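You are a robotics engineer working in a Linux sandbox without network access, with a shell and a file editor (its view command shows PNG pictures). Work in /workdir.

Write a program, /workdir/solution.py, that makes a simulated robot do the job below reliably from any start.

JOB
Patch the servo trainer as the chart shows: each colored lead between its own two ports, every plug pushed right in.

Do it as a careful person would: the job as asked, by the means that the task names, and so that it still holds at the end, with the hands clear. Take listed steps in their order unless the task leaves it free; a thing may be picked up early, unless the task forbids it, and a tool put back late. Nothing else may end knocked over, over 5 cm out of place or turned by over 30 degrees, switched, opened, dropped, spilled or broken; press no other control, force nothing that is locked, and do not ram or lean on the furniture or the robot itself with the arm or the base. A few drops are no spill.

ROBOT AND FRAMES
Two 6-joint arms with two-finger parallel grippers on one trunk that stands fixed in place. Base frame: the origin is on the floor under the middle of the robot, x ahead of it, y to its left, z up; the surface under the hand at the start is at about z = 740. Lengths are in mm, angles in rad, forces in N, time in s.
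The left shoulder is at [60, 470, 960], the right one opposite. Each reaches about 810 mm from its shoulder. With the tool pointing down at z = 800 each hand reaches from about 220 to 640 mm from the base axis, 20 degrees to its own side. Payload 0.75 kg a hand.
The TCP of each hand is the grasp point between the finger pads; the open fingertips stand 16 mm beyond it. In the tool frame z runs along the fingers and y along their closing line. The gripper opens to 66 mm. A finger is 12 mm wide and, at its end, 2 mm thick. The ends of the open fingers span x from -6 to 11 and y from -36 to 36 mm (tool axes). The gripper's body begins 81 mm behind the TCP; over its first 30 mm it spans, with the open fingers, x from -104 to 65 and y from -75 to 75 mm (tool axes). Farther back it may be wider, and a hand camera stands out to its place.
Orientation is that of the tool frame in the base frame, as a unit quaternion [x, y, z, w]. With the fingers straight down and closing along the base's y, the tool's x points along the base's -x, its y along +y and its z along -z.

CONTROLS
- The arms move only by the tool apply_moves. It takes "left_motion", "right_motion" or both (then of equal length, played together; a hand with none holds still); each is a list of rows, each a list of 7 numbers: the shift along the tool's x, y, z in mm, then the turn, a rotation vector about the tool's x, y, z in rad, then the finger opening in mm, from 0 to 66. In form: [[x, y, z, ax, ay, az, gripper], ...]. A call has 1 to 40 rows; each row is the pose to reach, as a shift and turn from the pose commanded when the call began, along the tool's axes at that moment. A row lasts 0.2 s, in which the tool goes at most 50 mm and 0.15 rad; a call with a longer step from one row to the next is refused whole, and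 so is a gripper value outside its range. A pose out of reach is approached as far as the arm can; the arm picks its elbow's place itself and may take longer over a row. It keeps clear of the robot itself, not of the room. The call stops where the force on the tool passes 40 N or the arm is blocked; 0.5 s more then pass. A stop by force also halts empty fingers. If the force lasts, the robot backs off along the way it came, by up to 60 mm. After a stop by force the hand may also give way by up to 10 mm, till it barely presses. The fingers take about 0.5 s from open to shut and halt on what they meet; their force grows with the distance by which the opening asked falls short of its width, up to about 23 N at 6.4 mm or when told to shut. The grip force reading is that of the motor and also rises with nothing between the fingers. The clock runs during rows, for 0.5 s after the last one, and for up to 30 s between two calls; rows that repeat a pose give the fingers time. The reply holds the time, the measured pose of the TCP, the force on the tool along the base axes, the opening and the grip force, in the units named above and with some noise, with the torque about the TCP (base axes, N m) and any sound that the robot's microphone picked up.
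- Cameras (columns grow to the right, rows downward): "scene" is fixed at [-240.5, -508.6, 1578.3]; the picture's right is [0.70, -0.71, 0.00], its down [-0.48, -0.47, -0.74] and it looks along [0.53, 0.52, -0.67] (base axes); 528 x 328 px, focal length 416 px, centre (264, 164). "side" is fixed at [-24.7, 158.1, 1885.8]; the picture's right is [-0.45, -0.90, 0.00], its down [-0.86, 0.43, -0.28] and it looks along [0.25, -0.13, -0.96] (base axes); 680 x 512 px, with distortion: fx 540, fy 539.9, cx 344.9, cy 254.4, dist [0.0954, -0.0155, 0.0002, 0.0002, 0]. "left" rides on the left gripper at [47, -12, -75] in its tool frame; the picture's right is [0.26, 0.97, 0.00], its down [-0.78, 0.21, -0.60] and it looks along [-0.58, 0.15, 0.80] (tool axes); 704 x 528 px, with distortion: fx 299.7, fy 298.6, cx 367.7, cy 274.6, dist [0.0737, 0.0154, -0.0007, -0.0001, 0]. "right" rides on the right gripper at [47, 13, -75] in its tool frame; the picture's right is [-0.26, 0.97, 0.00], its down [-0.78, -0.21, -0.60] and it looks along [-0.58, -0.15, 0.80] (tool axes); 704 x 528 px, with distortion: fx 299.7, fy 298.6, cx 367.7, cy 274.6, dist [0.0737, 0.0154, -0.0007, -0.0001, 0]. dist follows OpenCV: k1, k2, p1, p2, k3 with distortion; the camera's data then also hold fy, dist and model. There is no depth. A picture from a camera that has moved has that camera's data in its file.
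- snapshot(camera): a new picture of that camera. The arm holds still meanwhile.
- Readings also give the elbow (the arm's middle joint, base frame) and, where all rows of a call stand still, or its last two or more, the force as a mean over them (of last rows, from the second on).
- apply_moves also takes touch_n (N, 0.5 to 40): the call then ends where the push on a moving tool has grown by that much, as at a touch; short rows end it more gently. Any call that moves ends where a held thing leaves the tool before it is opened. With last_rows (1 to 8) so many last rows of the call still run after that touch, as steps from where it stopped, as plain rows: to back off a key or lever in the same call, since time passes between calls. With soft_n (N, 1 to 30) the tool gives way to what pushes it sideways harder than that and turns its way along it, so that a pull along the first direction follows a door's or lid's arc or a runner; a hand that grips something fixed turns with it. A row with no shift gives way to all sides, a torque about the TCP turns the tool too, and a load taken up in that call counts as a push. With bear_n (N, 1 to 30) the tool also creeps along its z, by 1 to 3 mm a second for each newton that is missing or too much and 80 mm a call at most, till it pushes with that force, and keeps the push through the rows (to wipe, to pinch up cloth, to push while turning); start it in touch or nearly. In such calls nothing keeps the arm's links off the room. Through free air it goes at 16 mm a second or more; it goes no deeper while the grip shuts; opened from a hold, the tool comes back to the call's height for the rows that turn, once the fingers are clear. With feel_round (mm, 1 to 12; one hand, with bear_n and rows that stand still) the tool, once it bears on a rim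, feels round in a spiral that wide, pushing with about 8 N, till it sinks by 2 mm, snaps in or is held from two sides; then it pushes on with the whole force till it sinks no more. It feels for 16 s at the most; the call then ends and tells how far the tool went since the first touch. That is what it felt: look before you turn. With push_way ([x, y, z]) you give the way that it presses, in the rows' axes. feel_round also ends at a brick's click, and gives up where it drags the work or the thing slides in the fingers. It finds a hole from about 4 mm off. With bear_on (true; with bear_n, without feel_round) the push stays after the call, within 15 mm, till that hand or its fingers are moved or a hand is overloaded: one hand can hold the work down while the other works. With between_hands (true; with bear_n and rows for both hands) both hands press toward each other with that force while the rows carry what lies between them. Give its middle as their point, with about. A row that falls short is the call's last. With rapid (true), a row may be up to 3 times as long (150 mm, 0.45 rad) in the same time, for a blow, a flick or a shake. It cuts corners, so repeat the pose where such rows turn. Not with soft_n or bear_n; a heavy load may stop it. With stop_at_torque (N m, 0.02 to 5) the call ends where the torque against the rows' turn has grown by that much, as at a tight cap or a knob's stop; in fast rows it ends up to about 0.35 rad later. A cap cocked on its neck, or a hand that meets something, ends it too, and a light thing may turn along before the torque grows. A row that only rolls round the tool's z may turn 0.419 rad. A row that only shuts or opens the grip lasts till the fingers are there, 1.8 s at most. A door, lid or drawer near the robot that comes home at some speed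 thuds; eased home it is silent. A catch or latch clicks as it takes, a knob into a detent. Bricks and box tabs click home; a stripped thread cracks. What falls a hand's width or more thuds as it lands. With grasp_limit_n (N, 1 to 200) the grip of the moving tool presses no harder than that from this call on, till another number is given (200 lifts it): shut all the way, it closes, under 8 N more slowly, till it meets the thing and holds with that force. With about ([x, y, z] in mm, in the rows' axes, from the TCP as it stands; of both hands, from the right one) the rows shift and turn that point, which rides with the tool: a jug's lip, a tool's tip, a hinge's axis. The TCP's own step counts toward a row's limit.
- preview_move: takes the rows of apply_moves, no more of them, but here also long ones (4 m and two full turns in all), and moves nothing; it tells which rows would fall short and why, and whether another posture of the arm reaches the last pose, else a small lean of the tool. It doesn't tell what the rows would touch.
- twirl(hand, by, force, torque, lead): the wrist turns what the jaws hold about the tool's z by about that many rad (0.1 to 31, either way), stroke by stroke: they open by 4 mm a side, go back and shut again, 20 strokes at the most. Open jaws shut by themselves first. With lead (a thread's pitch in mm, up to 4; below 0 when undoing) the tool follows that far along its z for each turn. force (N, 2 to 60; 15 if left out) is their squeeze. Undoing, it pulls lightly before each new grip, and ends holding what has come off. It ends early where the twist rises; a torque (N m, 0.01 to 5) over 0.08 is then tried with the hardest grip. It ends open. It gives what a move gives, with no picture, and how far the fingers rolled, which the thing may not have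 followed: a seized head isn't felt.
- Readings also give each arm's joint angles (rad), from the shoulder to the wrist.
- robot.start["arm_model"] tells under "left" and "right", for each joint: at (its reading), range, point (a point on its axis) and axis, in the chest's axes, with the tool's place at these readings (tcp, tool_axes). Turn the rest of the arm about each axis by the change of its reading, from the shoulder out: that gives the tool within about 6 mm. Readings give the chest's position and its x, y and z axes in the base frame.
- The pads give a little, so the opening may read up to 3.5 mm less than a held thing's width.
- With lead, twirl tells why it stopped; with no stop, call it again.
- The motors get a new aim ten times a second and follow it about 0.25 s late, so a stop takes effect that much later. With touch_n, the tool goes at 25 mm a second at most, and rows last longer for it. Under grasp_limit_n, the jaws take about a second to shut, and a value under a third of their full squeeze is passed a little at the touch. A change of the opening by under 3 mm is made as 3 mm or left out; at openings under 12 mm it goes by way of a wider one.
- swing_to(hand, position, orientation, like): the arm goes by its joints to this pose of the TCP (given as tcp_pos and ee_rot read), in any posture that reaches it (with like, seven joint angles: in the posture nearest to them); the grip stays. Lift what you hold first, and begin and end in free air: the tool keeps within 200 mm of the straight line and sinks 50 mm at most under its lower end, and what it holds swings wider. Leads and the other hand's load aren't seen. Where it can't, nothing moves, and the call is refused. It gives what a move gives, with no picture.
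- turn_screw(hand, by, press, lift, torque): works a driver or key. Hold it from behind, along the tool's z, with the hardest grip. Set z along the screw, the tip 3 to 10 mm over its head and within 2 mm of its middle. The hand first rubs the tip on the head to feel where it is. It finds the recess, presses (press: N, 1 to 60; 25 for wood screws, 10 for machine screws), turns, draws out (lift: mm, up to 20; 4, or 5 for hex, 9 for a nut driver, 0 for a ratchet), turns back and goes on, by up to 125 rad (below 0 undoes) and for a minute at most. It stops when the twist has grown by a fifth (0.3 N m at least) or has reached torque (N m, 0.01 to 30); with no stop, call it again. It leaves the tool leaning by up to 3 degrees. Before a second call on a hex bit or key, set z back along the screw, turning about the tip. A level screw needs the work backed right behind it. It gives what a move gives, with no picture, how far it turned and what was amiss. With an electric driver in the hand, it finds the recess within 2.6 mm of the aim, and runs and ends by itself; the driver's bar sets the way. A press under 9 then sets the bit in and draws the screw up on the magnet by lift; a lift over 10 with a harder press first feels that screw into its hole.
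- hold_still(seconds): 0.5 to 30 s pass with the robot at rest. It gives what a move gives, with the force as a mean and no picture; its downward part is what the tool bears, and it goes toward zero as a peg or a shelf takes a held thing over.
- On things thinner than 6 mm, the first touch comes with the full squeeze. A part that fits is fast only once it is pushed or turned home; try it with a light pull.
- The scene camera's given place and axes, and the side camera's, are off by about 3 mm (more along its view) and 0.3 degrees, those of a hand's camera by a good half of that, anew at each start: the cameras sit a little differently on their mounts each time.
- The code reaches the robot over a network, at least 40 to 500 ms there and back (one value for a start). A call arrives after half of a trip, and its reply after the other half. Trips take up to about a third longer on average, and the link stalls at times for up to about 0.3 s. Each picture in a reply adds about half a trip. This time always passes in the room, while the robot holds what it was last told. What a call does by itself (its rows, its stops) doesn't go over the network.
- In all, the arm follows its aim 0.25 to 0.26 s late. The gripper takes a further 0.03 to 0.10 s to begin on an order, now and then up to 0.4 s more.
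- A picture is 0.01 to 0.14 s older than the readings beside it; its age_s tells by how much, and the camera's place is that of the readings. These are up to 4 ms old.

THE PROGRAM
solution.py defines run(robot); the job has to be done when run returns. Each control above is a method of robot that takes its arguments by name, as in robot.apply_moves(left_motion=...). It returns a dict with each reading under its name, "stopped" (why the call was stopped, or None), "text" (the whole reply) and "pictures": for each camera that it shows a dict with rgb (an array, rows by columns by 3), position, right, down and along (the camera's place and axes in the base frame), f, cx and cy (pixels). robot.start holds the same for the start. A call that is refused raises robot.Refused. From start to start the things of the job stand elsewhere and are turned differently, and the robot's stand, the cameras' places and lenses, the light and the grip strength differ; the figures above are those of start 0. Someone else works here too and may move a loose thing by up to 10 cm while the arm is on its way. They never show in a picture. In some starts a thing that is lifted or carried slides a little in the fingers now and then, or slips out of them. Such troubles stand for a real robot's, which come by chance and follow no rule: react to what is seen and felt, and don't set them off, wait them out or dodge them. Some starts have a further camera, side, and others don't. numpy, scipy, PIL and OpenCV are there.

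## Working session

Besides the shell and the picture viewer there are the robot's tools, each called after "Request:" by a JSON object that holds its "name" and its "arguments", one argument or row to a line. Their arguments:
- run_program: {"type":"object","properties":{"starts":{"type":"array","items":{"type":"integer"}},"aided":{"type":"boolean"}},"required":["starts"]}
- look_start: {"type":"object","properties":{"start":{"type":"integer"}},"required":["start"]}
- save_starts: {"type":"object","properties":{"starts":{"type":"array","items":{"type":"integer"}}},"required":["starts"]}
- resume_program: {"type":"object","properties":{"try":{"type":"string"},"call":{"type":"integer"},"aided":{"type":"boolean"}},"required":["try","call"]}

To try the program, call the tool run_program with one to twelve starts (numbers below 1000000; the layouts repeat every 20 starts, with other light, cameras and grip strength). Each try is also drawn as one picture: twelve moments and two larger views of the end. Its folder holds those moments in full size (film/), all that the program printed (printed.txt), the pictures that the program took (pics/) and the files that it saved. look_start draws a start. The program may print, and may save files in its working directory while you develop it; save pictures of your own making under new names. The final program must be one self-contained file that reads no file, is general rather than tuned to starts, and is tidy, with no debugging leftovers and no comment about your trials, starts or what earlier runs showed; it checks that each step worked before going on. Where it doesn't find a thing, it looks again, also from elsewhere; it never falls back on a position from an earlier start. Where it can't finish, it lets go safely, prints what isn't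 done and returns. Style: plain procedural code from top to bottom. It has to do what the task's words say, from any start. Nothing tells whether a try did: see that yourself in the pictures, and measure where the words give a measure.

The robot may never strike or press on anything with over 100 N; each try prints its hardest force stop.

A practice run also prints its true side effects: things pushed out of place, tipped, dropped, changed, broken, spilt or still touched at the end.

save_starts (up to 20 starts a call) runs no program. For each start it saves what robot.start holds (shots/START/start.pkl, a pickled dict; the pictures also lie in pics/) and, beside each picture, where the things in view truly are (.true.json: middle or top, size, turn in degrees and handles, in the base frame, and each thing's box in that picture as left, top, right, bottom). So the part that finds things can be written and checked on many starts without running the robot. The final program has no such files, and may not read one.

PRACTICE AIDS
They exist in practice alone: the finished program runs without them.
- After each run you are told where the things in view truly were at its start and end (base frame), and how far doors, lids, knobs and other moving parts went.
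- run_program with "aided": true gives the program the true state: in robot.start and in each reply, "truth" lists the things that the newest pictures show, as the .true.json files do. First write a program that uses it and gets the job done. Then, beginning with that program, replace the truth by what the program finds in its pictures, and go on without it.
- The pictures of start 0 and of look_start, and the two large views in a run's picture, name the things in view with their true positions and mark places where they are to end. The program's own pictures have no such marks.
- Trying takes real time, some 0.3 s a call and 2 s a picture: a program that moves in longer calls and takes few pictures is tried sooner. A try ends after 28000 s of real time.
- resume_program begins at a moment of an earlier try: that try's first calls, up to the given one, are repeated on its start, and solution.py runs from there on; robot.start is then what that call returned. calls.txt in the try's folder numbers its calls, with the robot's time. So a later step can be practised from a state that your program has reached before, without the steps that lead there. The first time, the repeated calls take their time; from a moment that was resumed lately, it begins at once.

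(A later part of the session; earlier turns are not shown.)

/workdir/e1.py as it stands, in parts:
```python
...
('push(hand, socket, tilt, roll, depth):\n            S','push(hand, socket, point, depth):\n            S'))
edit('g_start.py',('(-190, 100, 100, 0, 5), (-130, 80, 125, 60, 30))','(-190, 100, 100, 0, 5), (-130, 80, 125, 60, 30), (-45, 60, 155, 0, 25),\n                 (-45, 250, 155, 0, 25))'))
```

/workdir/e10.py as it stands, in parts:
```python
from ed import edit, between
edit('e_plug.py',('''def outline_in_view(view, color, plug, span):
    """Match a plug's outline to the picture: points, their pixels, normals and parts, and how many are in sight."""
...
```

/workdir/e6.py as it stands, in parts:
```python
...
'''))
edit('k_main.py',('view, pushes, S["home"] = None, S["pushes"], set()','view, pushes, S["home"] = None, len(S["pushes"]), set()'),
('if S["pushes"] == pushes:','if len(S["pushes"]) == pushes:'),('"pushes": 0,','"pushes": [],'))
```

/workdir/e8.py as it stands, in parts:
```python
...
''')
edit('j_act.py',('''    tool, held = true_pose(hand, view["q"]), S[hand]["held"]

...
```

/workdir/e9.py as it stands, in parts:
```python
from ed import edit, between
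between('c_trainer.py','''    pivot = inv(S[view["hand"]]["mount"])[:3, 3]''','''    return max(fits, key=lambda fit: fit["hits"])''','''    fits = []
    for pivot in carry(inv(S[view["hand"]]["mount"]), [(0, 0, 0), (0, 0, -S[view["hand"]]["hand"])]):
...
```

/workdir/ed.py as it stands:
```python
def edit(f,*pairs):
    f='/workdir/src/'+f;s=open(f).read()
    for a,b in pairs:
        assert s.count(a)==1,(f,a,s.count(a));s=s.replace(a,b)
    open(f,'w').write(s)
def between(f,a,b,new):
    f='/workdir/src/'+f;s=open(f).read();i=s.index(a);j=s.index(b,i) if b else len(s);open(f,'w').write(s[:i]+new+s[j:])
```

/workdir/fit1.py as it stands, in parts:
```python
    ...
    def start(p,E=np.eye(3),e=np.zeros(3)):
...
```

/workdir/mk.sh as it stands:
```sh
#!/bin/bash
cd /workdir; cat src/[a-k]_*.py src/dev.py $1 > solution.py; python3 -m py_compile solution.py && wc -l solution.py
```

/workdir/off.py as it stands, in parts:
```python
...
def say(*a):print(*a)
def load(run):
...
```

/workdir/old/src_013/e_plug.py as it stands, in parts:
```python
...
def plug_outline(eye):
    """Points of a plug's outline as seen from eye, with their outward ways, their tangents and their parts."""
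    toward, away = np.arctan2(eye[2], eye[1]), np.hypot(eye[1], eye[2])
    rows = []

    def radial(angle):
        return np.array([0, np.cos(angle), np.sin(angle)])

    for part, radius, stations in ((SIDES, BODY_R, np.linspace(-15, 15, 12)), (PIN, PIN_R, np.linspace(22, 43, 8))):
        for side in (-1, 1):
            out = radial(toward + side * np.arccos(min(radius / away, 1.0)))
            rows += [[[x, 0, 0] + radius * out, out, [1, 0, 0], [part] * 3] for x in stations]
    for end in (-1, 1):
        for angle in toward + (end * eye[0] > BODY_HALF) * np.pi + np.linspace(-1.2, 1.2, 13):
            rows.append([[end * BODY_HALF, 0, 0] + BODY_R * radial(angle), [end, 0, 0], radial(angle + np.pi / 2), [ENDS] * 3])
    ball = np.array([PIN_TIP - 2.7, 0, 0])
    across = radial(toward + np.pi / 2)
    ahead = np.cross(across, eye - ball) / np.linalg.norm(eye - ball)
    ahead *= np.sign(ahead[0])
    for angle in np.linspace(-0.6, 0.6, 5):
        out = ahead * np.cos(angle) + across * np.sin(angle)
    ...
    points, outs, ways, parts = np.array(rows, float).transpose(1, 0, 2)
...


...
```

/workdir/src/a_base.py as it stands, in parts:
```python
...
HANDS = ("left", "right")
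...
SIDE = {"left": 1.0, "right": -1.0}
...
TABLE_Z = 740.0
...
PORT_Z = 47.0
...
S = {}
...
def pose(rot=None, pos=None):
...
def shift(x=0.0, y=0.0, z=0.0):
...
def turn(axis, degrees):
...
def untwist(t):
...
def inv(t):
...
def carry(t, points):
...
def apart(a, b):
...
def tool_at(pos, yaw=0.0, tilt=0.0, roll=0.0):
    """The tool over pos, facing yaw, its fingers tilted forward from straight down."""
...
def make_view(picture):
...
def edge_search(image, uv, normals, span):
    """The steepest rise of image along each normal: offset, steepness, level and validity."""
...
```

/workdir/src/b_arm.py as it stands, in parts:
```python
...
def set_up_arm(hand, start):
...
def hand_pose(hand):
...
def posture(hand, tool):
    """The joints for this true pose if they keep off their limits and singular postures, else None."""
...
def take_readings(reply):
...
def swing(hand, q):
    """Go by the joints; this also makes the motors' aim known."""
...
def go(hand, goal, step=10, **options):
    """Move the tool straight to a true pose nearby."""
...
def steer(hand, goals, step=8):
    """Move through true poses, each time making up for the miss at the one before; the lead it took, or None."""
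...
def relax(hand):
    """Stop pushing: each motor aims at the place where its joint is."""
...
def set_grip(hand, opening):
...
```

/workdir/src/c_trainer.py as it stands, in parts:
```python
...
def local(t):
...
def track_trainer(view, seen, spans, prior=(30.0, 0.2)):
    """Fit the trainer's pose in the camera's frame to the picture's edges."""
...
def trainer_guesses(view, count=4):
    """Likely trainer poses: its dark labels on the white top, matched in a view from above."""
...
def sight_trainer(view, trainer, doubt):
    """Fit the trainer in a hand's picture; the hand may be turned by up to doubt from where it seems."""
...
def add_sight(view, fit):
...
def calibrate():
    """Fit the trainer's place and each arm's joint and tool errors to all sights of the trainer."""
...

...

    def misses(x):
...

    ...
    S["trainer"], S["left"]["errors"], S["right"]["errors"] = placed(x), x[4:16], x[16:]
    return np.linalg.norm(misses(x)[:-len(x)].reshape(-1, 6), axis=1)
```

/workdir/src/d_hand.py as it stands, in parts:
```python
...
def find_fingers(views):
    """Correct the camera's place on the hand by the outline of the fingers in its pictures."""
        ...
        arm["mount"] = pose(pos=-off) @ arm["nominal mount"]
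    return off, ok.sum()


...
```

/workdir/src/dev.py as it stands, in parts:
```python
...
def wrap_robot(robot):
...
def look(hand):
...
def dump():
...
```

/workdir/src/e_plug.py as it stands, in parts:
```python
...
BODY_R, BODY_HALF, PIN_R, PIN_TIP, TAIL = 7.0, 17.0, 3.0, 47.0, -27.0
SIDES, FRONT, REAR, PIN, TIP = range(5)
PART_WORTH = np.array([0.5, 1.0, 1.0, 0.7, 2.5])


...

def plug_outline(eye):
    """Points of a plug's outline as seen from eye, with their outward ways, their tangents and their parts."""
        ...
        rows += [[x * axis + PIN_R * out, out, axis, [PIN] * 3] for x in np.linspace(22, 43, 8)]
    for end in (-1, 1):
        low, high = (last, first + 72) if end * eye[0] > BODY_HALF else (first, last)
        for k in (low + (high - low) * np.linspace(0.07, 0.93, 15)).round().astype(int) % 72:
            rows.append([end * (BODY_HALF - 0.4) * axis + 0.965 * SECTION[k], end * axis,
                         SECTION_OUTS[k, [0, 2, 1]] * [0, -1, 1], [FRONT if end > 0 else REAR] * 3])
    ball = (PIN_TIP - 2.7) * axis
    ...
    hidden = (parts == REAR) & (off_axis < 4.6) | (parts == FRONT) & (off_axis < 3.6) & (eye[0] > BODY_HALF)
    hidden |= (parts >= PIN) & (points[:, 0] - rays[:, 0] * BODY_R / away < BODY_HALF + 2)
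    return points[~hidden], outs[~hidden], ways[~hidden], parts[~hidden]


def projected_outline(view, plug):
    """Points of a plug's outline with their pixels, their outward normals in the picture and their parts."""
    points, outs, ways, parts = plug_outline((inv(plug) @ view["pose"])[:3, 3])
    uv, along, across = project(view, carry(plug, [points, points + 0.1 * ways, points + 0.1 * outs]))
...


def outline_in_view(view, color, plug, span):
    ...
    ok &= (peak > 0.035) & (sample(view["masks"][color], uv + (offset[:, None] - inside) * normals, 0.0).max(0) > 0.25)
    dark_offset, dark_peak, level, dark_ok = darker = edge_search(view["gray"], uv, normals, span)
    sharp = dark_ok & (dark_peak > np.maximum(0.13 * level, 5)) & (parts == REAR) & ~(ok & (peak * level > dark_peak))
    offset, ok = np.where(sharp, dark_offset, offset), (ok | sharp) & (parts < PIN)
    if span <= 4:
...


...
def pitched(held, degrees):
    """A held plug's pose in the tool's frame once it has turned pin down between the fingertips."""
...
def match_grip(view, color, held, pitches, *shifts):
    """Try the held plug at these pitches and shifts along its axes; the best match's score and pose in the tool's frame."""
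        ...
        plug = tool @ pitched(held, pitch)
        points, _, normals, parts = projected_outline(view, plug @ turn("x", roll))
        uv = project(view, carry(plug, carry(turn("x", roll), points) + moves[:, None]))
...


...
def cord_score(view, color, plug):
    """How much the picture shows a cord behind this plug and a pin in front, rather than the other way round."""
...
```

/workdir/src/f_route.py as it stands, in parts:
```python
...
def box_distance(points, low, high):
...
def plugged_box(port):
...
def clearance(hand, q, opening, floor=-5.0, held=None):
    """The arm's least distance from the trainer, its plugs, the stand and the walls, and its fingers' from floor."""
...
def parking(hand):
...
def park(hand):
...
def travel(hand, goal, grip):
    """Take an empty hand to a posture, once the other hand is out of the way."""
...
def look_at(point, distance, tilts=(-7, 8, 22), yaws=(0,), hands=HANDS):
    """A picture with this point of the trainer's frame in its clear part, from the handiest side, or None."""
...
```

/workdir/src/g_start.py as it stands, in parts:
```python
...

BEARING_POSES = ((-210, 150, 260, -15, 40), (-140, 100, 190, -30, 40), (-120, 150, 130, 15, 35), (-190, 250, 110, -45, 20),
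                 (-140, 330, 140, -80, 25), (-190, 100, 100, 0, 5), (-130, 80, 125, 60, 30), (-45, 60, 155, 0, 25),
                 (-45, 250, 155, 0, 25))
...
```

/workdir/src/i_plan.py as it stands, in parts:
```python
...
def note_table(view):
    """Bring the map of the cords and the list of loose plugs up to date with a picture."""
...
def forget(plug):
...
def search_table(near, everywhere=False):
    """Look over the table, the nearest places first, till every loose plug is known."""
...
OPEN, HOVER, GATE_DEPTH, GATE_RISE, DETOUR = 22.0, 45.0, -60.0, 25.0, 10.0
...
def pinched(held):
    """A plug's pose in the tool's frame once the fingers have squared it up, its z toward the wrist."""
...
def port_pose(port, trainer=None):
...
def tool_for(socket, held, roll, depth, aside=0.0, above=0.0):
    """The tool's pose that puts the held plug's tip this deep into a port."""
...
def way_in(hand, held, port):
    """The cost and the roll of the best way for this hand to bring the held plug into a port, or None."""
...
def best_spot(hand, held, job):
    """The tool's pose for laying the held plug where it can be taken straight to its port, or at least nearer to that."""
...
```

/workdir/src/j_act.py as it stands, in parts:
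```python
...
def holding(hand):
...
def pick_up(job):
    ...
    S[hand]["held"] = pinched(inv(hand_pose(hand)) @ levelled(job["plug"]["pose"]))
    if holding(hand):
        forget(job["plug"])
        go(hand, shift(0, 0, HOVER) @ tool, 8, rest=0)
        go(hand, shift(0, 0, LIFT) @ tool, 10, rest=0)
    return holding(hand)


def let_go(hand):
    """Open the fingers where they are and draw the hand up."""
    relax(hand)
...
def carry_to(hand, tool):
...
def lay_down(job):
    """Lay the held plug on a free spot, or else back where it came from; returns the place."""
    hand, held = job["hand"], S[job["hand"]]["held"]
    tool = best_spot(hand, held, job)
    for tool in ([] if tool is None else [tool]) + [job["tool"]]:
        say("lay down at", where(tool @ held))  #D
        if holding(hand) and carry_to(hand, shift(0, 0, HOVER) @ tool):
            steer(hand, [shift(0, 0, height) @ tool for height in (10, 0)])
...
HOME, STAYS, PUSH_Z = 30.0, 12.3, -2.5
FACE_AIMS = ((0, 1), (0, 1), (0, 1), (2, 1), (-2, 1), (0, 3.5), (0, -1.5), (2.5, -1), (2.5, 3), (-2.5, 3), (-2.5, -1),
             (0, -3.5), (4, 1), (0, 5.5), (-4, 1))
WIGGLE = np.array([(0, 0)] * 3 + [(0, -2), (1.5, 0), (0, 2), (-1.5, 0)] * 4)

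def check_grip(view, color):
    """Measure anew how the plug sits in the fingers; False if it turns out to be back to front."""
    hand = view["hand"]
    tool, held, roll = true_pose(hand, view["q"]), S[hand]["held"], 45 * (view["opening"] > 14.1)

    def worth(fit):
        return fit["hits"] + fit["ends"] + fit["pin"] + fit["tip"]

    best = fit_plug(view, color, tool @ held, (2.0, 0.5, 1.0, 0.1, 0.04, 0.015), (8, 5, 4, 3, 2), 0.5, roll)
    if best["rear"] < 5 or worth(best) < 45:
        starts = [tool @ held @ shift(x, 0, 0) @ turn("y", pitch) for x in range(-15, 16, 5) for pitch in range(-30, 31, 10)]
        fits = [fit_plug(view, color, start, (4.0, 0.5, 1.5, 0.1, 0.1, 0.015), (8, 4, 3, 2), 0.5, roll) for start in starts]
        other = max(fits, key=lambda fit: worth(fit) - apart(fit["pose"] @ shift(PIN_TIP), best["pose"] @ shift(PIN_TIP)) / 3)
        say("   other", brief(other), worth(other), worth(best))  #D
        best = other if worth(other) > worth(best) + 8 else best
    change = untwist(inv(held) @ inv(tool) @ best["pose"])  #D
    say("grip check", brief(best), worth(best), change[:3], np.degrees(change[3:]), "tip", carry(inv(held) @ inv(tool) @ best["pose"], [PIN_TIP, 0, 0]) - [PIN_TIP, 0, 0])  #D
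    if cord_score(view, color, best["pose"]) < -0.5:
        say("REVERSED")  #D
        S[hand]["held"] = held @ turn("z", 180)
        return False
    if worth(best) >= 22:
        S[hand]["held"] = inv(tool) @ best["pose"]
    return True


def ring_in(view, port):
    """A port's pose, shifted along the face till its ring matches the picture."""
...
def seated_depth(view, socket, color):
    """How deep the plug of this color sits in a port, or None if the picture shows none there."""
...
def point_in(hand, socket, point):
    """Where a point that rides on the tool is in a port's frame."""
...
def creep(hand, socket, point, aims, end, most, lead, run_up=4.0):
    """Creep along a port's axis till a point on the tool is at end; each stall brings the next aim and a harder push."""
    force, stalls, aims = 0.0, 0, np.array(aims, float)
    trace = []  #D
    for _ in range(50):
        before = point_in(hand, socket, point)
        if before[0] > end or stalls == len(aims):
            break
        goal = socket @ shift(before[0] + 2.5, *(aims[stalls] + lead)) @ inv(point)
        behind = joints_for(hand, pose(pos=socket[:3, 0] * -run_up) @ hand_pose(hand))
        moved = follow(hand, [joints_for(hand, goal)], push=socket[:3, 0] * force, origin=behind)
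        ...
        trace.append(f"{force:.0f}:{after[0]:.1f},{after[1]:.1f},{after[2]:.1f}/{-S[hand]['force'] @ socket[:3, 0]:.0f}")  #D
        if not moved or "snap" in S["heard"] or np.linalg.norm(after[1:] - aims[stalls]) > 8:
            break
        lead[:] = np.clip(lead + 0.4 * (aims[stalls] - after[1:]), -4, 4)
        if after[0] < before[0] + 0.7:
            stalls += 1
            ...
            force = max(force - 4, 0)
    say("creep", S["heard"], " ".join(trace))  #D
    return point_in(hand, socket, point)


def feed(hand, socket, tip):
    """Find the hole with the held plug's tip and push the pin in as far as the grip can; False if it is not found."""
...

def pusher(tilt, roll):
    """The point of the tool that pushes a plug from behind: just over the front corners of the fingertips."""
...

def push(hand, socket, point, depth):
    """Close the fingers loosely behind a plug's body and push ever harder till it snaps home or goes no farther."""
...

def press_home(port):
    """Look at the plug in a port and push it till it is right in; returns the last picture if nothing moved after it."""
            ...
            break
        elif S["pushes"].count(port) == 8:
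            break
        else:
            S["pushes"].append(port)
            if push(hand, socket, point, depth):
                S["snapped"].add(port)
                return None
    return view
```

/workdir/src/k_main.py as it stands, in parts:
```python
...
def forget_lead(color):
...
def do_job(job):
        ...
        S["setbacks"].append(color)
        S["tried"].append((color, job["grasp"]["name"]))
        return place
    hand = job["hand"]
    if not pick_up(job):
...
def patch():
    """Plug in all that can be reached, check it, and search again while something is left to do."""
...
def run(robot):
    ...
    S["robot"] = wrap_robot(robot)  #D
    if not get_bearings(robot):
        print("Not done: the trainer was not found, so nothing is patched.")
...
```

```bash
cd /workdir; cat > e11.py <<'E'
from ed import edit, between
edit('e_plug.py',
('SIDES, FRONT, REAR, PIN, TIP = range(5)\nPART_WORTH = np.array([0.5, 1.0, 1.0, 0.7, 2.5])\n','SIDES, FRONT, REAR, PIN, TIP, CREASE = range(6)\nPART_WORTH = np.array([0.5, 1.0, 1.0, 0.7, 2.5, 0.4])\n'),
('def plug_outline(eye):','def plug_outline(eye, crease=False):'),
('''    for end in (-1, 1):
        low, high = (last, first + 72) if end * eye[0] > BODY_HALF else (first, last)
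''','''    for end, part in ((-1, REAR), (1, FRONT), (-1, CREASE))[:3 if crease and eye[0] < -BODY_HALF else 2]:
        low, high = (last, first + 72) if end * eye[0] > BODY_HALF and part != CREASE else (first, last)
'''),
('[FRONT if end > 0 else REAR] * 3','[part] * 3'),
('hidden |= (parts >= PIN) & (points','hidden |= np.isin(parts, (PIN, TIP)) & (points'),
('def projected_outline(view, plug):','def projected_outline(view, plug, crease=False):'),
('plug_outline((inv(plug) @ view["pose"])[:3, 3])','plug_outline((inv(plug) @ view["pose"])[:3, 3], crease)'),
('projected_outline(view, plug @ turn("x", roll))','projected_outline(view, plug @ turn("x", roll), crease=True)'))
E
python3 e11.py; (python3 t69.py 0 & python3 t69.py 1; wait); python3 t70.py 1 | grep -E "mean|pair|black|^[a-z]+ \[| ok |^90|^93"; cp r69_0.pkl rA0.pkl; cp r69_1.pkl rA1.pkl
sed 's/    s2,h=match_grip.*/    h=fit_plug(v,d["color"],h,(1.0,.4,.7,.1,.02,.012),(3,2,2),.5,45*(v["opening"]>14.1))["pose"]/' t69.py > t71.py;  (python3 t71.py 0 & python3 t71.py 1; wait); python3 t70.py 1 | grep -E "mean|pair|black|^[a-z]+ \[| ok |^8[2-9]|^22[01]"; python3 t69.py fed
```

```text
ok mean [ 0.39 -0.03 -0.57] sd [1.1  0.33 1.01] n 252
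red [13.72 18.72 22.14 24.3  34.16] [ 0.73  0.19 -0.9 ]
orange [16.54 21.89 24.02 27.45 39.68] [ 0.24 -0.   -0.62]
yellow [ 5.45 16.43 23.97 28.04 40.22] [-0.21  0.06 -0.4 ]
green [11.88 15.76 20.05 22.8  35.64] [ 0.79 -0.07 -0.91]
blue [17.   18.27 23.27 25.08 30.91] [ 0.81 -0.18 -0.39]
black [ 7.67  8.76 10.79 13.56 26.93] [-0.1  -0.17 -0.18]
pair tip diff new [1.13 0.32 1.08]
pair tip diff old [0.34 0.18 0.82]
22 019_46 98 black 14.7 NO -0.7 0 [-0.5  0.  -4. ] [ -6.3  -1.  -22.8]
23 019_46 101 black 14.6 NO 14.3 -2 [ 1.   0.  -0.7] [ 2.  -0.5  2.3]
24 019_46 102 black 14.6 NO 7.2 -9 [ 4.3  1.3 10.1] [0.4 0.4 0.3]
25 019_46 156 black 12.7 NO 6.9 16 [-1.4  0.  -0.4] [ -9.8   0.8 -17.6]
26 019_46 157 black 12.7 NO 3.6 18 [-1.   0.   0.3] [-17.9   1.1 -24.2]
27 019_46 202 black 12.7 NO 10.7 12 [ 0.3  0.  -0.2] [ -2.2  -0.6 -14.2]
28 019_46 203 black 12.7 NO 9.4 0 [0. 0. 0.] [ 1.  -0.9 -2.5]
90 020_61 188 yellow 13.2 NO 12.9 12 [-0.3  0.   0. ] [-6.4 -0.6 -4.8]
93 020_61 197 yellow 13.2 NO 7.6 14 [-1.6 -0.3  0.3] [ -4.3  -0.1 -21.8]
198 020_67 109 yellow 13.4 ok 23.0 4 [0. 0. 0.] [-0.6  0.3 -3.2]
224 020_69 96 black 14.5 NO 9.6 13 [-4.4  0.5 -2.6] [-17.7   0.3  -3.4]
225 020_69 97 black 14.5 NO 9.0 14 [ -7.5  -1.3 -13.4] [-19.5  -0.3  -8.6]
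230 020_72 34 orange 13.3 ok 16.5 6 [-1.   0.   0.5] [ 0.4 -0.5 -4.7]
248 020_72 78 black 13.0 NO 8.8 15 [0. 0. 0.] [-1.3  0.1 -0.4]
249 020_72 79 black 13.0 NO 12.7 7 [-0.6  0.  -0. ] [ 0.4 -0.5  7.2]
250 020_72 80 black 13.0 NO 18.4 -7 [-0.3  0.  -0. ] [-1.1 -0.5  0.4]
251 020_72 81 black 13.0 NO 9.6 -11 [-0.9  0.3 -0.1] [-0.7 -0.6  2.2]
282 020_74 150 yellow 13.2 ok 9.8 6 [-0.6  0.   0.3] [-1.1 -0.5 -6.5]
326 020_76 105 black 12.7 NO 2.6 28 [0.  0.  0.1] [ -0.8  -0.1 -22. ]
327 020_76 106 black 12.7 NO 0.7 29 [ 1.   0.  -0.3] [  0.2   0.3 -23.7]
336 020_76 184 black 14.3 NO 11.0 -2 [-1.5  0.3  0.1] [0.1 0.5 6.8]
337 020_76 185 black 14.3 NO 11.3 0 [-0.   0.   0.1] [0.3 0.4 5.5]
338 020_76 186 black 13.7 NO 11.1 -4 [-1.3  0.3  0.9] [-0.4  0.3  5.1]
339 020_76 187 black 13.7 NO 12.8 -6 [ 2.   0.  -1.3] [ 1.1 -0.   6. ]
ok mean [ 0.29 -0.02 -0.31] sd [1.02 0.23 0.96] n 252
red [13.72 18.72 22.14 24.3  34.16] [ 0.57  0.15 -0.63]
orange [16.54 21.89 24.02 27.45 39.68] [ 0.28 -0.02 -0.4 ]
yellow [ 5.45 16.43 23.97 28.04 40.22] [-0.2   0.01 -0.11]
green [11.88 15.76 20.05 22.8  35.64] [ 0.57 -0.02 -0.51]
blue [17.   18.27 23.27 25.08 30.91] [ 0.58 -0.12 -0.14]
black [ 7.67  8.76 10.79 13.56 26.93] [-0.15 -0.13 -0.09]
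pair tip diff new [1.09 0.25 1.  ]
pair tip diff old [0.34 0.18 0.82]
22 019_46 98 black 14.7 NO -0.7 0 [-0.7 -0.1 -3.9] [ -6.5  -1.1 -22.7]
23 019_46 101 black 14.6 NO 14.3 -3 [1.2 0.1 0. ] [ 2.2 -0.4  3. ]
24 019_46 102 black 14.6 NO 7.2 -9 [4.2 1.1 9.9] [0.2 0.2 0.1]
25 019_46 156 black 12.7 NO 6.9 16 [-1.6 -0.  -0.1] [ -9.9   0.8 -17.3]
26 019_46 157 black 12.7 NO 3.6 18 [-0.7 -0.1 -0. ] [-18.    1.1 -24.6]
27 019_46 202 black 12.7 NO 10.7 12 [ 0.5  0.4 -0.3] [ -2.1  -0.1 -14.3]
28 019_46 203 black 12.7 NO 9.4 0 [-0.3  0.5  0. ] [ 0.7 -0.4 -2.4]
82 020_61 156 yellow 13.0 NO 17.4 15 [-3.  -0.1  1.1] [ -0.8  -0.6 -10.2]
83 020_61 157 yellow 13.0 NO 19.6 15 [-3.  -0.   1.1] [ 0.4 -0.3 -8.2]
84 020_61 164 yellow 13.0 NO 27.9 10 [0.2 0.  0.6] [-5.2 -0.2 -8.9]
85 020_61 165 yellow 13.0 NO 23.4 10 [-1.   0.1 -0. ] [ -4.2  -0.3 -10. ]
86 020_61 172 yellow 13.0 NO 30.9 9 [-1.   0.1  0.8] [ -3.   -0.  -11.5]
87 020_61 173 yellow 13.0 NO 25.5 9 [-0.3 -0.1  0.3] [ -2.2  -0.4 -12.6]
88 020_61 180 yellow 13.2 NO 26.4 13 [-0.2 -0.2  0.9] [-3.9 -0.1 -5.9]
89 020_61 181 yellow 13.2 NO 26.6 13 [-0.9 -0.1  1. ] [-4.1 -0.  -5.7]
171 020_66 82 yellow 12.8 ok 22.3 -6 [-0.4  0.1  0.6] [0.1 0.7 3.4]
220 020_69 77 red 13.3 NO 25.3 9 [-0.   0.1 -0.3] [ -2.9   0.3 -17.2]
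221 020_69 78 red 13.3 NO 18.2 3 [ 0.8  0.1 -0.4] [  1.5   0.1 -17. ]
224 020_69 96 black 14.5 NO 9.6 13 [-3.6  0.5 -3.1] [-16.9   0.3  -3.8]
225 020_69 97 black 14.5 NO 9.0 13 [ -7.2  -1.2 -13.4] [-19.3  -0.2  -8.4]
230 020_72 34 orange 13.3 ok 16.5 6 [-0.4 -0.2  0.3] [ 1.  -0.6 -4.9]
248 020_72 78 black 13.0 NO 8.8 15 [ 0.2 -0.   0.2] [-1.1  0.1 -0.2]
249 020_72 79 black 13.0 NO 12.7 7 [-1.2  0.2  0.3] [-0.2 -0.3  7.5]
250 020_72 80 black 13.0 NO 18.4 -7 [-0.5  0.1  0.4] [-1.2 -0.4  0.8]
251 020_72 81 black 13.0 NO 9.6 -10 [-0.9  0.7 -0.5] [-0.6 -0.2  1.7]
282 020_74 150 yellow 13.2 ok 9.8 6 [-0.9 -0.3  0. ] [-1.4 -0.8 -6.8]
299 020_75 66 blue 13.2 ok 19.5 -6 [-1.   0.3  3.1] [-0.3 -0.1  3.1]
307 020_75 100 yellow 14.4 ok 5.5 -6 [1.4 0.7 0.4] [ 0.7 -0.5  3.3]
326 020_76 105 black 12.7 NO 2.6 29 [-0.   0.  -0.2] [ -1.   -0.1 -22.2]
327 020_76 106 black 12.7 NO 0.7 28 [ 0.9 -0.  -0.2] [  0.2   0.2 -23.6]
336 020_76 184 black 14.3 NO 11.0 -2 [-1.4  0.1 -0. ] [0.2 0.3 6.6]
337 020_76 185 black 14.3 NO 11.3 0 [-0.4 -0.  -0.1] [-0.   0.4  5.2]
338 020_76 186 black 13.7 NO 11.1 -3 [-1.2  0.2  0.3] [-0.2  0.2  4.5]
339 020_76 187 black 13.7 NO 12.8 -5 [ 0.5 -0.4 -2.9] [-0.3 -0.4  4.3]
0 gre True -0.1 | 1 ora True -1.1 | 2 yel True -0.7 | 3 bla False -0.7 | 4 bla True 0.2 | 5 bla False 0.9 | 6 bla True -1.5 | 7 yel False 15.4 | 8 bla True 4.1 | 9 blu True -2.4 | 10 blu True -6.2 | 11 yel True -2.4 | 12 yel False 12.1 | 13 yel False 10.9 | 14 yel False 18.2 | 15 yel False 23.0 | 16 yel False 9.1 | 17 yel False 9.7 | 18 yel False 21.7 | 19 yel True -0.6 | 20 ora True -0.0 | 21 gre True -4.7 | 22 bla True -7.7 | 23 gre True -3.5 | 24 red True -0.5 | 25 yel True -1.3 | 26 blu True -3.5 | 27 yel True -6.5 | 28 bla True -3.7 | 29 yel False 5.6 | 30 yel True 2.0 | 31 red False 8.0 | 32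 bla True -0.4 | 33 bla True 0.3 | 34 gre True -0.5 | 35 gre True -7.3 | 36 bla True -2.0 | 37 bla False -0.8 | 38 bla True -5.1 | 39 yel True 1.4 | 40 yel True 0.3 | 41 gre True -5.0 | 42 bla True 0.9 | 43 yel True -2.5 | 44 yel False 14.6 | 45 yel True -0.9 | 46 gre True -3.7 | 47 red True -0.1 | 48 blu True 0.2 | 49 blu True 1.2 | 50 bla True -1.7 | 51 bla True -6.0 | 52 yel True -2.2 | 53 yel True -3.8 | 54 bla False -3.7 | 55 gre False -5.9 | 56 gre True -5.1 | 57 bla True 2.5 | 
```

```bash
cd /workdir; cat > e12.py <<'E'
from ed import edit, between
between('j_act.py','def check_grip(view, color):','def ring_in(','''def check_grip(view, color):
    """Measure anew how the plug sits in the fingers; False if it is back to front or not to be made out."""
    arm, fine = S[view["hand"]], np.linspace(-1, 1, 7)
    score, held = match_grip(view, color, arm["held"], np.arange(-39, 40, 1.5), range(-9, 10), (-0.5, 0, 0.5), range(-3, 7))
    held = match_grip(view, color, held, np.linspace(-2, 2, 9), fine, fine[2:5], fine)[1]
    change = untwist(inv(arm["held"]) @ held)  #D
    say("grip check", round(score, 1), view["opening"], change[:3], round(np.degrees(change[4])), "tip", carry(inv(arm["held"]) @ held, [PIN_TIP, 0, 0]) - [PIN_TIP, 0, 0])  #D
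    if score > 4:
        arm["held"] = held
    if cord_score(view, color, hand_pose(view["hand"]) @ arm["held"]) < -0.5:
        say("REVERSED")  #D
        arm["held"] = arm["held"] @ turn("z", 180)
        return False
    return score > 4 or S["setbacks"].count(color) > 3


def has_swung(view, color):
    """Whether the face has turned the plug pin down in the fingers instead of letting it in."""
    arm = S[view["hand"]]
    score, held = match_grip(view, color, pitched(arm["held"], 75), range(-30, 31, 2), range(-15, 4), (0,), range(-6, 7))
    say("swung?", round(score, 1))  #D
    if score > 5:
        arm["held"] = held
    return score > 5


''')
edit('j_act.py',
('''FACE_AIMS = ((0, 1), (0, 1), (0, 1), (2, 1), (-2, 1), (0, 3.5), (0, -1.5), (2.5, -1), (2.5, 3), (-2.5, 3), (-2.5, -1),
             (0, -3.5), (4, 1), (0, 5.5), (-4, 1))''','''FACE_AIMS = np.array([(0, 0), (0, 0), (0, 0), (2, 0), (-2, 0), (0, 2.5), (0, -2.5), (2.5, -2), (2.5, 2), (-2.5, 2),
                      (-2.5, -2), (0, -4.5), (4, 0), (0, 4.5), (-4, 0)]) + (0, 0.5)'''),
('''    """Creep along a port's axis till a point on the tool is at end; each stall brings the next aim and a harder push."""
    force, stalls, aims = 0.0, 0, np.array(aims, float)
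''','''    """Creep along a port's axis till a point on the tool is at end, or for one step past the plug's snap.

    Each stall brings the next aim and a harder push. Returns where the point got to and whether it snapped.
    """
    force, stalls, snapped = 0.0, 0, False
'''),
('''        if before[0] > end or stalls == len(aims):
            break
        goal = socket @ shift(before[0] + 2.5, *(aims[stalls] + lead)) @ inv(point)
''','''        if (before[0] > end or stalls == len(aims)) and not snapped:
            break
        aim = aims[min(stalls, len(aims) - 1)]
        goal = socket @ shift(before[0] + 2.5, *(aim + lead)) @ inv(point)
'''),
('''        if not moved or "snap" in S["heard"] or np.linalg.norm(after[1:] - aims[stalls]) > 8:
            break
        lead[:] = np.clip(lead + 0.4 * (aims[stalls] - after[1:]), -4, 4)
''','''        done, snapped = snapped, snapped or "snap" in S["heard"]
        if done or not moved or np.linalg.norm(after[1:] - aim) > 8:
            break
        lead[:] = np.clip(lead + 0.4 * (aim - after[1:]), -4, 4)
'''),
('''    say("creep", S["heard"], " ".join(trace))  #D
    return point_in(hand, socket, point)
''','''    say("creep", "snap" * snapped, " ".join(trace))  #D
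    return point_in(hand, socket, point), snapped
'''))
between('j_act.py','def feed(hand, socket, tip):','def pusher(','''def feed(hand, port, socket, tip):
    """Find the hole with the held plug's tip and push the pin in as far as the grip can; False if it is not found."""
    lead = steer(hand, [socket @ shift(depth, *FACE_AIMS[0]) @ inv(tip) for depth in (-9, -6, -3.5)])
    if lead is None:
        return False
    lead = (lead @ socket[:3, :3])[1:]
    entry, _ = creep(hand, socket, tip, FACE_AIMS, 7, 6, lead, 1.0)
    if entry[0] < 7 or not holding(hand):
        return False
    if creep(hand, socket, tip, 0.6 * entry[1:] + WIGGLE[:10], HOME + 1, 18, lead)[1]:
        S["snapped"].add(port)
    return True


def plug_in(job):
    """Carry the held plug to its port and put its pin in far enough to stay; True if it is likely to be there."""
    hand, color, port = job["hand"], job["plug"]["color"], job["port"]
    socket, way, swung = port_pose(port), way_in(hand, S[hand]["held"], port), False
    for depth in sorted({job["lane"] + PIN_TIP, GATE_DEPTH}):
        if not (way and carry_to(hand, tool_for(socket, S[hand]["held"], way[1], depth, 0, GATE_RISE))):
            return False
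    for pitch in (0, -2, 0, -3.5):
        way = not swung and check_grip(look(hand), color) and way_in(hand, S[hand]["held"], port)
        if not (way and holding(hand)):
            return False
        steer(hand, [tool_for(socket, S[hand]["held"], way[1], depth, 0, above) for depth, above in ((-32, 6), (-14, 1))], 10)
        view = look(hand)
        if not (holding(hand) and check_grip(view, color)):
            return False
        socket, tip = ring_in(view, port), S[hand]["held"] @ shift(PIN_TIP) @ turn("x", -way[1]) @ turn("y", pitch)
        if feed(hand, port, socket, tip):
            if port in S["snapped"]:
                return True
            relax(hand)
            view = look(hand)
            swung = has_swung(view, color)
            if not swung and (seated_depth(view, socket, color) or point_in(hand, socket, tip)[0]) > STAYS:
                return True
        back = socket[:3, 0] * -(point_in(hand, socket, tip)[0] + 15)
        if not (holding(hand) and go(hand, pose(pos=back) @ hand_pose(hand), 4, rest=0) and holding(hand)):
            return True
        go(hand, pose(pos=socket[:3, :3] @ (-30, 0, 15)) @ hand_pose(hand))
    return False


''')
between('j_act.py','def push(hand, socket, point, depth):','def press_home(','''def straddle(hand, socket, point, x):
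    """Lower the open fingers on both sides of a port's axis, this far along it; the lead it took, or None."""
    lead = steer(hand, [socket @ shift(x, 0, height) @ inv(point) for height in (30, 10, 3, 0)], 12)
    return lead if np.hypot(*point_in(hand, socket, point)[1:]) < 3 else None


def push(hand, socket, point, depth):
    """Close the fingers loosely behind a plug's body and push ever harder till it snaps home or goes no farther."""
    lead, snapped = straddle(hand, socket, point, depth - PIN_TIP - BODY_HALF - 5), False
    if lead is not None:
        set_grip(hand, 8)
        end = HOME - PIN_TIP - BODY_HALF + 3
        _, snapped = creep(hand, socket, point, WIGGLE * 0.6, end, 42, (lead @ socket[:3, :3])[1:])
        go(hand, pose(pos=socket[:3, 0] * -2) @ hand_pose(hand))
    set_grip(hand, OPEN)
    go(hand, shift(-4, 0, 30) @ hand_pose(hand), 8, rest=0)
    return snapped


def pull_out(hand, port, socket, point, depth):
    """Draw out a plug that does not go home, tip it so that a cord on its pin slides off, and lay it down."""
    say("PULL OUT", port)  #D
    arm, color = S[hand], S["plugged"][port]
    if straddle(hand, socket, point, depth - PIN_TIP) is not None:
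        set_grip(hand, 0)
    arm["width"], arm["held"] = 2 * BODY_R - 1, pinched(inv(hand_pose(hand)) @ socket @ shift(depth - PIN_TIP))
    for x in range(-8, -57, -8):
        if not (holding(hand) and go(hand, tool_for(socket, arm["held"], 0, depth + x), 4, rest=0)):
            return let_go(hand)
    del S["plugged"][port]
    S["snapped"].discard(port)
    carry_to(hand, socket @ shift(-120, 0, 50) @ turn("y", 40) @ inv(arm["held"]))
    lay_down({"hand": hand, "plug": {"color": color}, "port": port, "mate": None,
              "tool": socket @ shift(-130, 0, BODY_R - PORT_Z) @ inv(arm["held"])})
    forget_lead(color)


def is_home(port, depth):
    """A plug that has snapped is given some leeway once it has also been pushed from behind."""
    return depth is not None and depth > HOME - (2.0 if port in S["snapped"] and port in S["pushes"] else 0.8)


''')
edit('j_act.py',
('''        elif S["pushes"].count(port) == 8:
            break
        else:
            S["pushes"].append(port)
            if push(hand, socket, point, depth):
                S["snapped"].add(port)
                return None
    return view
''','''        elif S["pushes"].count(port) == 14:
            break
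        else:
            view = None
            S["pushes"].append(port)
            if S["pushes"].count(port) % 5 == 0:
                pull_out(hand, port, socket, point, depth)
                if port not in S["plugged"]:
                    break
            elif push(hand, socket, point, depth):
                S["snapped"].add(port)
                break
    return view
'''),
('''    if holding(hand):
        forget(job["plug"])
        go(hand, shift(0, 0, HOVER) @ tool, 8, rest=0)
''','''    if holding(hand):
        forget(job["plug"])
        ends = carry(local(job["plug"]["pose"]), [(x, 0, PORT_Z - BODY_R) for x in range(-20, 51, 10)])
        if any(box_distance(ends, *plugged_box(port)) < 10 for port in S["plugged"]):
            tool = job["tool"] = pose(pos=S["trainer"][:3, 0] * (plugged_box(0)[0][0] - 10 - ends[:, 0].max())) @ tool
            say("draw back", ends[:, 0].max())  #D
            go(hand, shift(0, 0, 5) @ tool, 8, rest=0)
        go(hand, shift(0, 0, HOVER) @ tool, 8, rest=0)
'''),
('''    tool = best_spot(hand, held, job)
    for tool in ([] if tool is None else [tool]) + [job["tool"]]:
''','''    tool = best_spot(hand, held, job)
    lowest = carry(local(job["tool"] @ held), [(TAIL, 0, 0), (PIN_TIP, 0, 0)])[:, 2].min()
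    for tool in ([] if tool is None else [tool]) + [shift(0, 0, max(PIN_R - lowest, 0)) @ job["tool"]]:
'''))
edit('k_main.py',
('''        S["tried"].append((color, job["grasp"]["name"]))
        place = lay_down(job)
''','''        S["setbacks"] += [color] * (job["direct"] and not job["aside"])
        S["tried"].append((color, job["grasp"]["name"]))
        place = lay_down(job)
'''))
E
python3 e12.py; cat > t72.py <<'E'
exec(open('off.py').read())
L=pickle.load(open('trainers.pkl','rb')) if 0 else None
for s in range(int(sys.argv[1]),20,2):
    st=pickle.load(open(f'shots/{s}/start.pkl','rb'));P=st['pictures']
    tj=[t for t in json.load(open(f'shots/{s}/pics/000_scene.true.json')) if 'trainer' in t['name']] if 0 else None
    views={n:make_view(p) for n,p in P.items()};fixed=[v for n,v in views.items() if n in('scene','side')]
    gs=[(sum(track_trainer(v,inv(v['pose'])@g,(5,3,2,2),(8.,.008))['hits'] for v in fixed),n,g) for n in views if n in('scene','side') for g in trainer_guesses(views[n])]
    gs.sort(key=lambda g:-g[0]);T=gs[0][2]
    hs={n:sorted([(track_trainer(views[n],inv(views[n]['pose'])@g,(8,6,4,3,2,2),(12.,.05))['hits'],round(apart(g,T))) for g in trainer_guesses(views[n])])[::-1][:3] for n in HANDS}
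    print(s,T[:2,3],[(h,n[:2],round(apart(g,T))) for h,n,g in gs[:5]],hs,flush=True)
E
(python3 t72.py 0 & python3 t72.py 1; wait) | sort -n
```

```text
0 [471.  61.] [(1106, 'si', 0), (1104, 'sc', 9), (858, 'sc', 168), (774, 'sc', 153), (771, 'si', 159)] {'left': [(543, 16), (418, 174), (263, 334)], 'right': [(273, 14), (261, 282), (246, 124)]}
1 [519.  58.] [(843, 'sc', 0), (843, 'si', 3), (688, 'si', 157), (687, 'sc', 159), (601, 'si', 162)] {'left': [(274, 12), (246, 152), (0, 254)], 'right': [(340, 12), (271, 123), (38, 340)]}
2 [516.  61.] [(499, 'sc', 0), (499, 'si', 7), (386, 'sc', 159), (386, 'si', 162), (264, 'si', 274)] {'left': [(358, 151), (110, 173), (73, 83)], 'right': [(83, 284), (76, 74), (60, 363)]}
3 [519. -38.] [(880, 'sc', 0), (880, 'si', 9), (597, 'si', 162), (589, 'sc', 159), (586, 'si', 157)] {'left': [(367, 136), (357, 27), (234, 413)], 'right': [(365, 27), (316, 253), (42, 327)]}
4 [519.  58.] [(264, 'si', 0), (260, 'sc', 4), (240, 'sc', 156), (232, 'si', 161), (191, 'si', 275)] {'left': [(369, 9), (308, 323), (258, 271)], 'right': [(340, 5), (271, 113), (270, 156)]}
5 [468. -38.] [(958, 'si', 0), (957, 'sc', 7), (724, 'sc', 162), (720, 'si', 161), (244, 'si', 65)] {'left': [(370, 169), (369, 19), (56, 434)], 'right': [(300, 11), (230, 164), (13, 233)]}
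6 [525.  19.] [(807, 'si', 0), (803, 'sc', 11), (651, 'si', 162), (646, 'sc', 168), (184, 'si', 119)] {'left': [(345, 176), (340, 17), (112, 107)], 'right': [(352, 31), (97, 301), (89, 177)]}
7 [483. 112.] [(923, 'sc', 0), (923, 'si', 6), (657, 'sc', 160), (655, 'si', 161), (645, 'sc', 159)] {'left': [(115, 12), (109, 262), (67, 27)], 'right': [(330, 24), (248, 130), (242, 287)]}
8 [525.  70.] [(397, 'si', 0), (396, 'sc', 4), (339, 'sc', 162), (333, 'si', 159), (277, 'si', 275)] {'left': [(372, 6), (370, 163), (106, 169)], 'right': [(82, 280), (75, 105), (73, 143)]}
9 [519.   7.] [(748, 'si', 0), (740, 'sc', 6), (584, 'sc', 159), (460, 'sc', 159), (453, 'si', 159)] {'left': [(348, 154), (341, 10), (265, 312)], 'right': [(338, 9), (82, 301), (82, 82)]}
10 [519.  19.] [(930, 'sc', 0), (928, 'si', 4), (691, 'si', 162), (690, 'sc', 158), (585, 'sc', 33)] {'left': [(362, 165), (361, 16), (53, 411)], 'right': [(329, 19), (268, 181), (268, 135)]}
11 [528.  70.] [(1012, 'si', 0), (995, 'sc', 11), (801, 'si', 159), (625, 'si', 275), (622, 'sc', 153)] {'left': [(374, 50), (335, 134), (271, 250)], 'right': [(346, 13), (298, 280), (271, 326)]}
12 [516.   7.] [(592, 'sc', 0), (592, 'si', 0), (480, 'si', 159), (388, 'si', 272), (320, 'sc', 159)] {'left': [(315, 165), (303, 22), (219, 278)], 'right': [(409, 28), (341, 140), (267, 102)]}
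13 [519. 106.] [(1233, 'si', 0), (1231, 'sc', 9), (871, 'si', 159), (254, 'sc', 59), (252, 'sc', 80)] {'left': [(367, 18), (301, 175), (0, 216)], 'right': [(265, 28), (248, 92), (78, 250)]}
14 [468. -41.] [(482, 'si', 0), (393, 'sc', 17), (386, 'si', 159), (333, 'si', 160), (310, 'sc', 147)] {'left': [(358, 190), (358, 28), (243, 351)], 'right': [(325, 11), (257, 151), (256, 110)]}
15 [468. -35.] [(669, 'si', 0), (664, 'sc', 9), (544, 'sc', 150), (541, 'si', 159), (467, 'sc', 168)] {'left': [(341, 10), (321, 162), (55, 416)], 'right': [(315, 21), (220, 266), (51, 303)]}
16 [522.  16.] [(695, 'si', 0), (692, 'sc', 7), (558, 'sc', 159), (547, 'si', 162), (455, 'si', 33)] {'left': [(322, 16), (321, 168), (70, 34)], 'right': [(97, 283), (92, 128), (82, 59)]}
17 [513.  -5.] [(900, 'si', 0), (899, 'sc', 13), (721, 'si', 158), (580, 'si', 158), (573, 'sc', 168)] {'left': [(302, 185), (294, 38), (94, 350)], 'right': [(370, 24), (336, 260), (336, 144)]}
18 [522.   7.] [(667, 'sc', 0), (660, 'si', 13), (578, 'si', 172), (573, 'sc', 159), (506, 'si', 48)] {'left': [(277, 3), (268, 160), (207, 320)], 'right': [(392, 2), (317, 115), (95, 67)]}
19 [510.   7.] [(1239, 'sc', 0), (1237, 'si', 7), (929, 'si', 156), (905, 'sc', 157), (749, 'si', 161)] {'left': [(314, 12), (265, 172), (242, 331)], 'right': [(111, 168), (108, 319), (106, 70)]}
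```

```bash
cd /workdir; cat > e13.py <<'E'
from ed import edit, between
between('g_start.py','BEARING_POSES = ',None,'''BEARING_POSES = ((-170, 100, 240, -15, 35), (-140, 100, 190, -30, 40), (-120, 150, 130, 15, 35), (-190, 250, 110, -45, 20),
                 (-140, 330, 140, -80, 25), (-190, 100, 100, 0, 5), (-130, 80, 125, 60, 30), (-45, 60, 155, 0, 25),
                 (-45, 250, 155, 0, 25))


def likely_trainer(views, failed):
    """The guess at the trainer's pose that fits all these pictures best, away from those that failed."""
    def hits(guess):
        return sum(track_trainer(view, inv(view["pose"]) @ guess, (5, 3, 2, 2), (8.0, 0.008))["hits"] for view in views)

    guesses = [guess for view in views for guess in trainer_guesses(view)]
    return max(guesses, key=lambda guess: (sum(apart(guess, other) < 40 for other in failed) < 2, hits(guess)))


def learn_hand(hand):
    """Look at the trainer from several postures to learn where this hand truly is."""
    views, found = [], 0
    for x, y, z, yaw, tilt in BEARING_POSES:
        place = [S["trainer"][0, 3] + x, SIDE[hand] * y, TABLE_Z + z]
        q = posture(hand, tool_at(place, SIDE[hand] * yaw, tilt))
        if q is None or clearance(hand, q, 66, 40) < 10 or not travel(hand, q, 66):
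            continue
        views.append(look(hand))
        fit = sight_trainer(views[-1], S["trainer"], 0.05 if found else 0.15)
        say(hand, "sight", fit["hits"], round(fit["share"], 2))  #D
        if add_sight(views[-1], fit):
            found += 1
            calibrate()
    if found >= 3:
        find_fingers(views)
        calibrate()
        say(hand, S["trainer"][:3, 3], S[hand]["errors"] * np.repeat([57.3, 57.3, 1, 57.3], 3))  #D
    return found >= 3


def get_bearings(start):
    """Find the trainer in the fixed cameras' pictures and calibrate both hands on it."""
    for hand in HANDS:
        set_up_arm(hand, start)
    take_readings(start)
    cameras, failed = [name for name in start["pictures"] if name not in HANDS], []
    for _ in range(4):
        for hand in HANDS:
            S[hand]["errors"] = np.zeros(12)
            swing(hand, parking(hand))
        pictures = [start["pictures"][name] for name in cameras]
        pictures += [S["robot"].snapshot(camera=name)["pictures"][name] for name in cameras]
        guess = likely_trainer([make_view(picture) for picture in pictures], failed)
        say("trainer guess", guess[:3, 3])  #D
        S["trainer"], S["sights"] = guess, []
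        if all(learn_hand(hand) for hand in HANDS):
            return True
        failed.append(guess)
        for hand in HANDS:
            park(hand)
    return False
''')
edit('k_main.py',('get_bearings(robot)','get_bearings(robot.start)'))
edit('d_hand.py',('    return off, ok.sum()\n',''))
edit('c_trainer.py',('    return np.linalg.norm(misses(x)[:-len(x)].reshape(-1, 6), axis=1)\n\n',''))
edit('e_plug.py',('''    dark_offset, dark_peak, level, dark_ok = darker = edge_search(view["gray"], uv, normals, span)
''','''    darker = edge_search(view["gray"], uv, normals, span)
    dark_offset, dark_peak, level, dark_ok = darker
'''))
E
python3 e13.py; python3 - <<'E'
import pickle
print(sorted(pickle.load(open('/workdir/runs/020_start67/states.pkl','rb'))))
E
tail -3 runs/020_start67/calls.txt | cut -c1-200
cat > x.py <<'E'
def truth(tag):
    r=S['robot'].snapshot(camera='side' if 'side' in S['robot'].start['pictures'] else 'scene')
    say(tag,[(t['name'][:3],t['centre']) for t in r.get('truth',[]) if 'plug' in t['name']])
def run(robot):
    try:
        S.update(pickle.load(open('/workdir/runs/020_start67/log.pkl','rb'))[2]);S['robot']=wrap_robot(robot);S['calls']=881
        truth('T0')
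        for port in (6,7):
            S['pushes']=[];S['snapped'].discard(port);_ih=is_home
            globals()['is_home']=lambda p,d:len(S['pushes'])>0
            press_home(port);park('left');park('right');truth('T1')
            globals()['is_home']=_ih
        S['pushes']=[6]*4;globals()['is_home']=lambda p,d:False
        press_home(6);globals()['is_home']=_ih
        truth('T2');S['lying']=[];note_table(look_at((-130,0,0),330));search_table((-130,0));patch();park('left');park('right');truth('T3')
    finally: dump()
E
./mk.sh x.py
```

```text
[93, 111, 159, 209, 252, 299, 343, 368, 415, 462, 509, 529, 549, 621, 667, 688, 750, 823, 870]
879 1363.0 s apply_moves
880 1363.1 s snapshot
881 1369.7 s apply_moves
1995 solution.py
```

Request:
{"name": "resume_program", "arguments": {
  "try": "020_start67",
  "call": 881,
  "aided": true
}}

```text
start 67: the program ran to its end; ended at 1766 s after 294 calls; force stops 10, the hardest at 40 N; side effects: none; picture: runs/021_start67/film.png
truly, at the start (base frame, mm): red lead middle [217.0, 277.0, 743.0]; red plug middle [198.0, 429.0, 747.0], turned 178.0 degrees; red plug middle [234.0, 125.0, 747.0], turned 16.0 degrees; yellow lead middle [358.0, -229.0, 743.0]; yellow plug middle [400.0, -82.0, 747.0], turned 156.0 degrees; yellow plug middle [314.0, -376.0, 747.0], turned 17.0 degrees; blue lead middle [209.0, -134.0, 743.0]; blue plug middle [201.0, 19.0, 747.0], turned 176.0 degrees; blue plug middle [225.0, -286.0, 747.0], turned 13.0 degrees; black lead middle [283.0, 361.0, 743.0]; black plug middle [282.0, 514.0, 747.0], turned 7.0 degrees; black plug middle [275.0, 208.0, 747.0], turned 170.0 degrees; green lead middle [314.0, 66.0, 743.0]; green plug middle [315.0, 330.0,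 747.0], turned 170.0 degrees; green plug middle [314.0, -196.0, 747.0], turned 171.0 degrees; orange lead middle [409.0, 158.0, 743.0]
truly, at the end (base frame, mm): red lead middle [374.0, 378.0, 778.0]; red plug middle [463.0, 408.0, 787.0], turned 90.0 degrees; red plug middle [463.0, 337.0, 787.0], turned -91.0 degrees; yellow lead middle [413.0, 247.0, 786.0]; yellow plug middle [463.0, 247.0, 787.0], turned 90.0 degrees; yellow plug middle [462.0, 178.0, 787.0], turned 90.0 degrees; blue lead middle [373.0, 61.0, 783.0]; blue plug middle [463.0, 87.0, 787.0], turned -86.0 degrees; blue plug middle [463.0, 18.0, 787.0], turned 109.0 degrees; black lead middle [401.0, -92.0, 776.0]; black plug middle [463.0, -98.0, 787.0], turned 79.0 degrees; black plug middle [463.0, -28.0, 787.0], turned 91.0 degrees; green lead middle [339.0, 5.0, 762.0]; green plug middle [463.0, 132.0, 787.0], turned -72.0 degrees; green plug middle [463.0, -143.0, 787.0], turned -81.0 degrees; orange lead middle [347.0, 88.0, 754.0]
```

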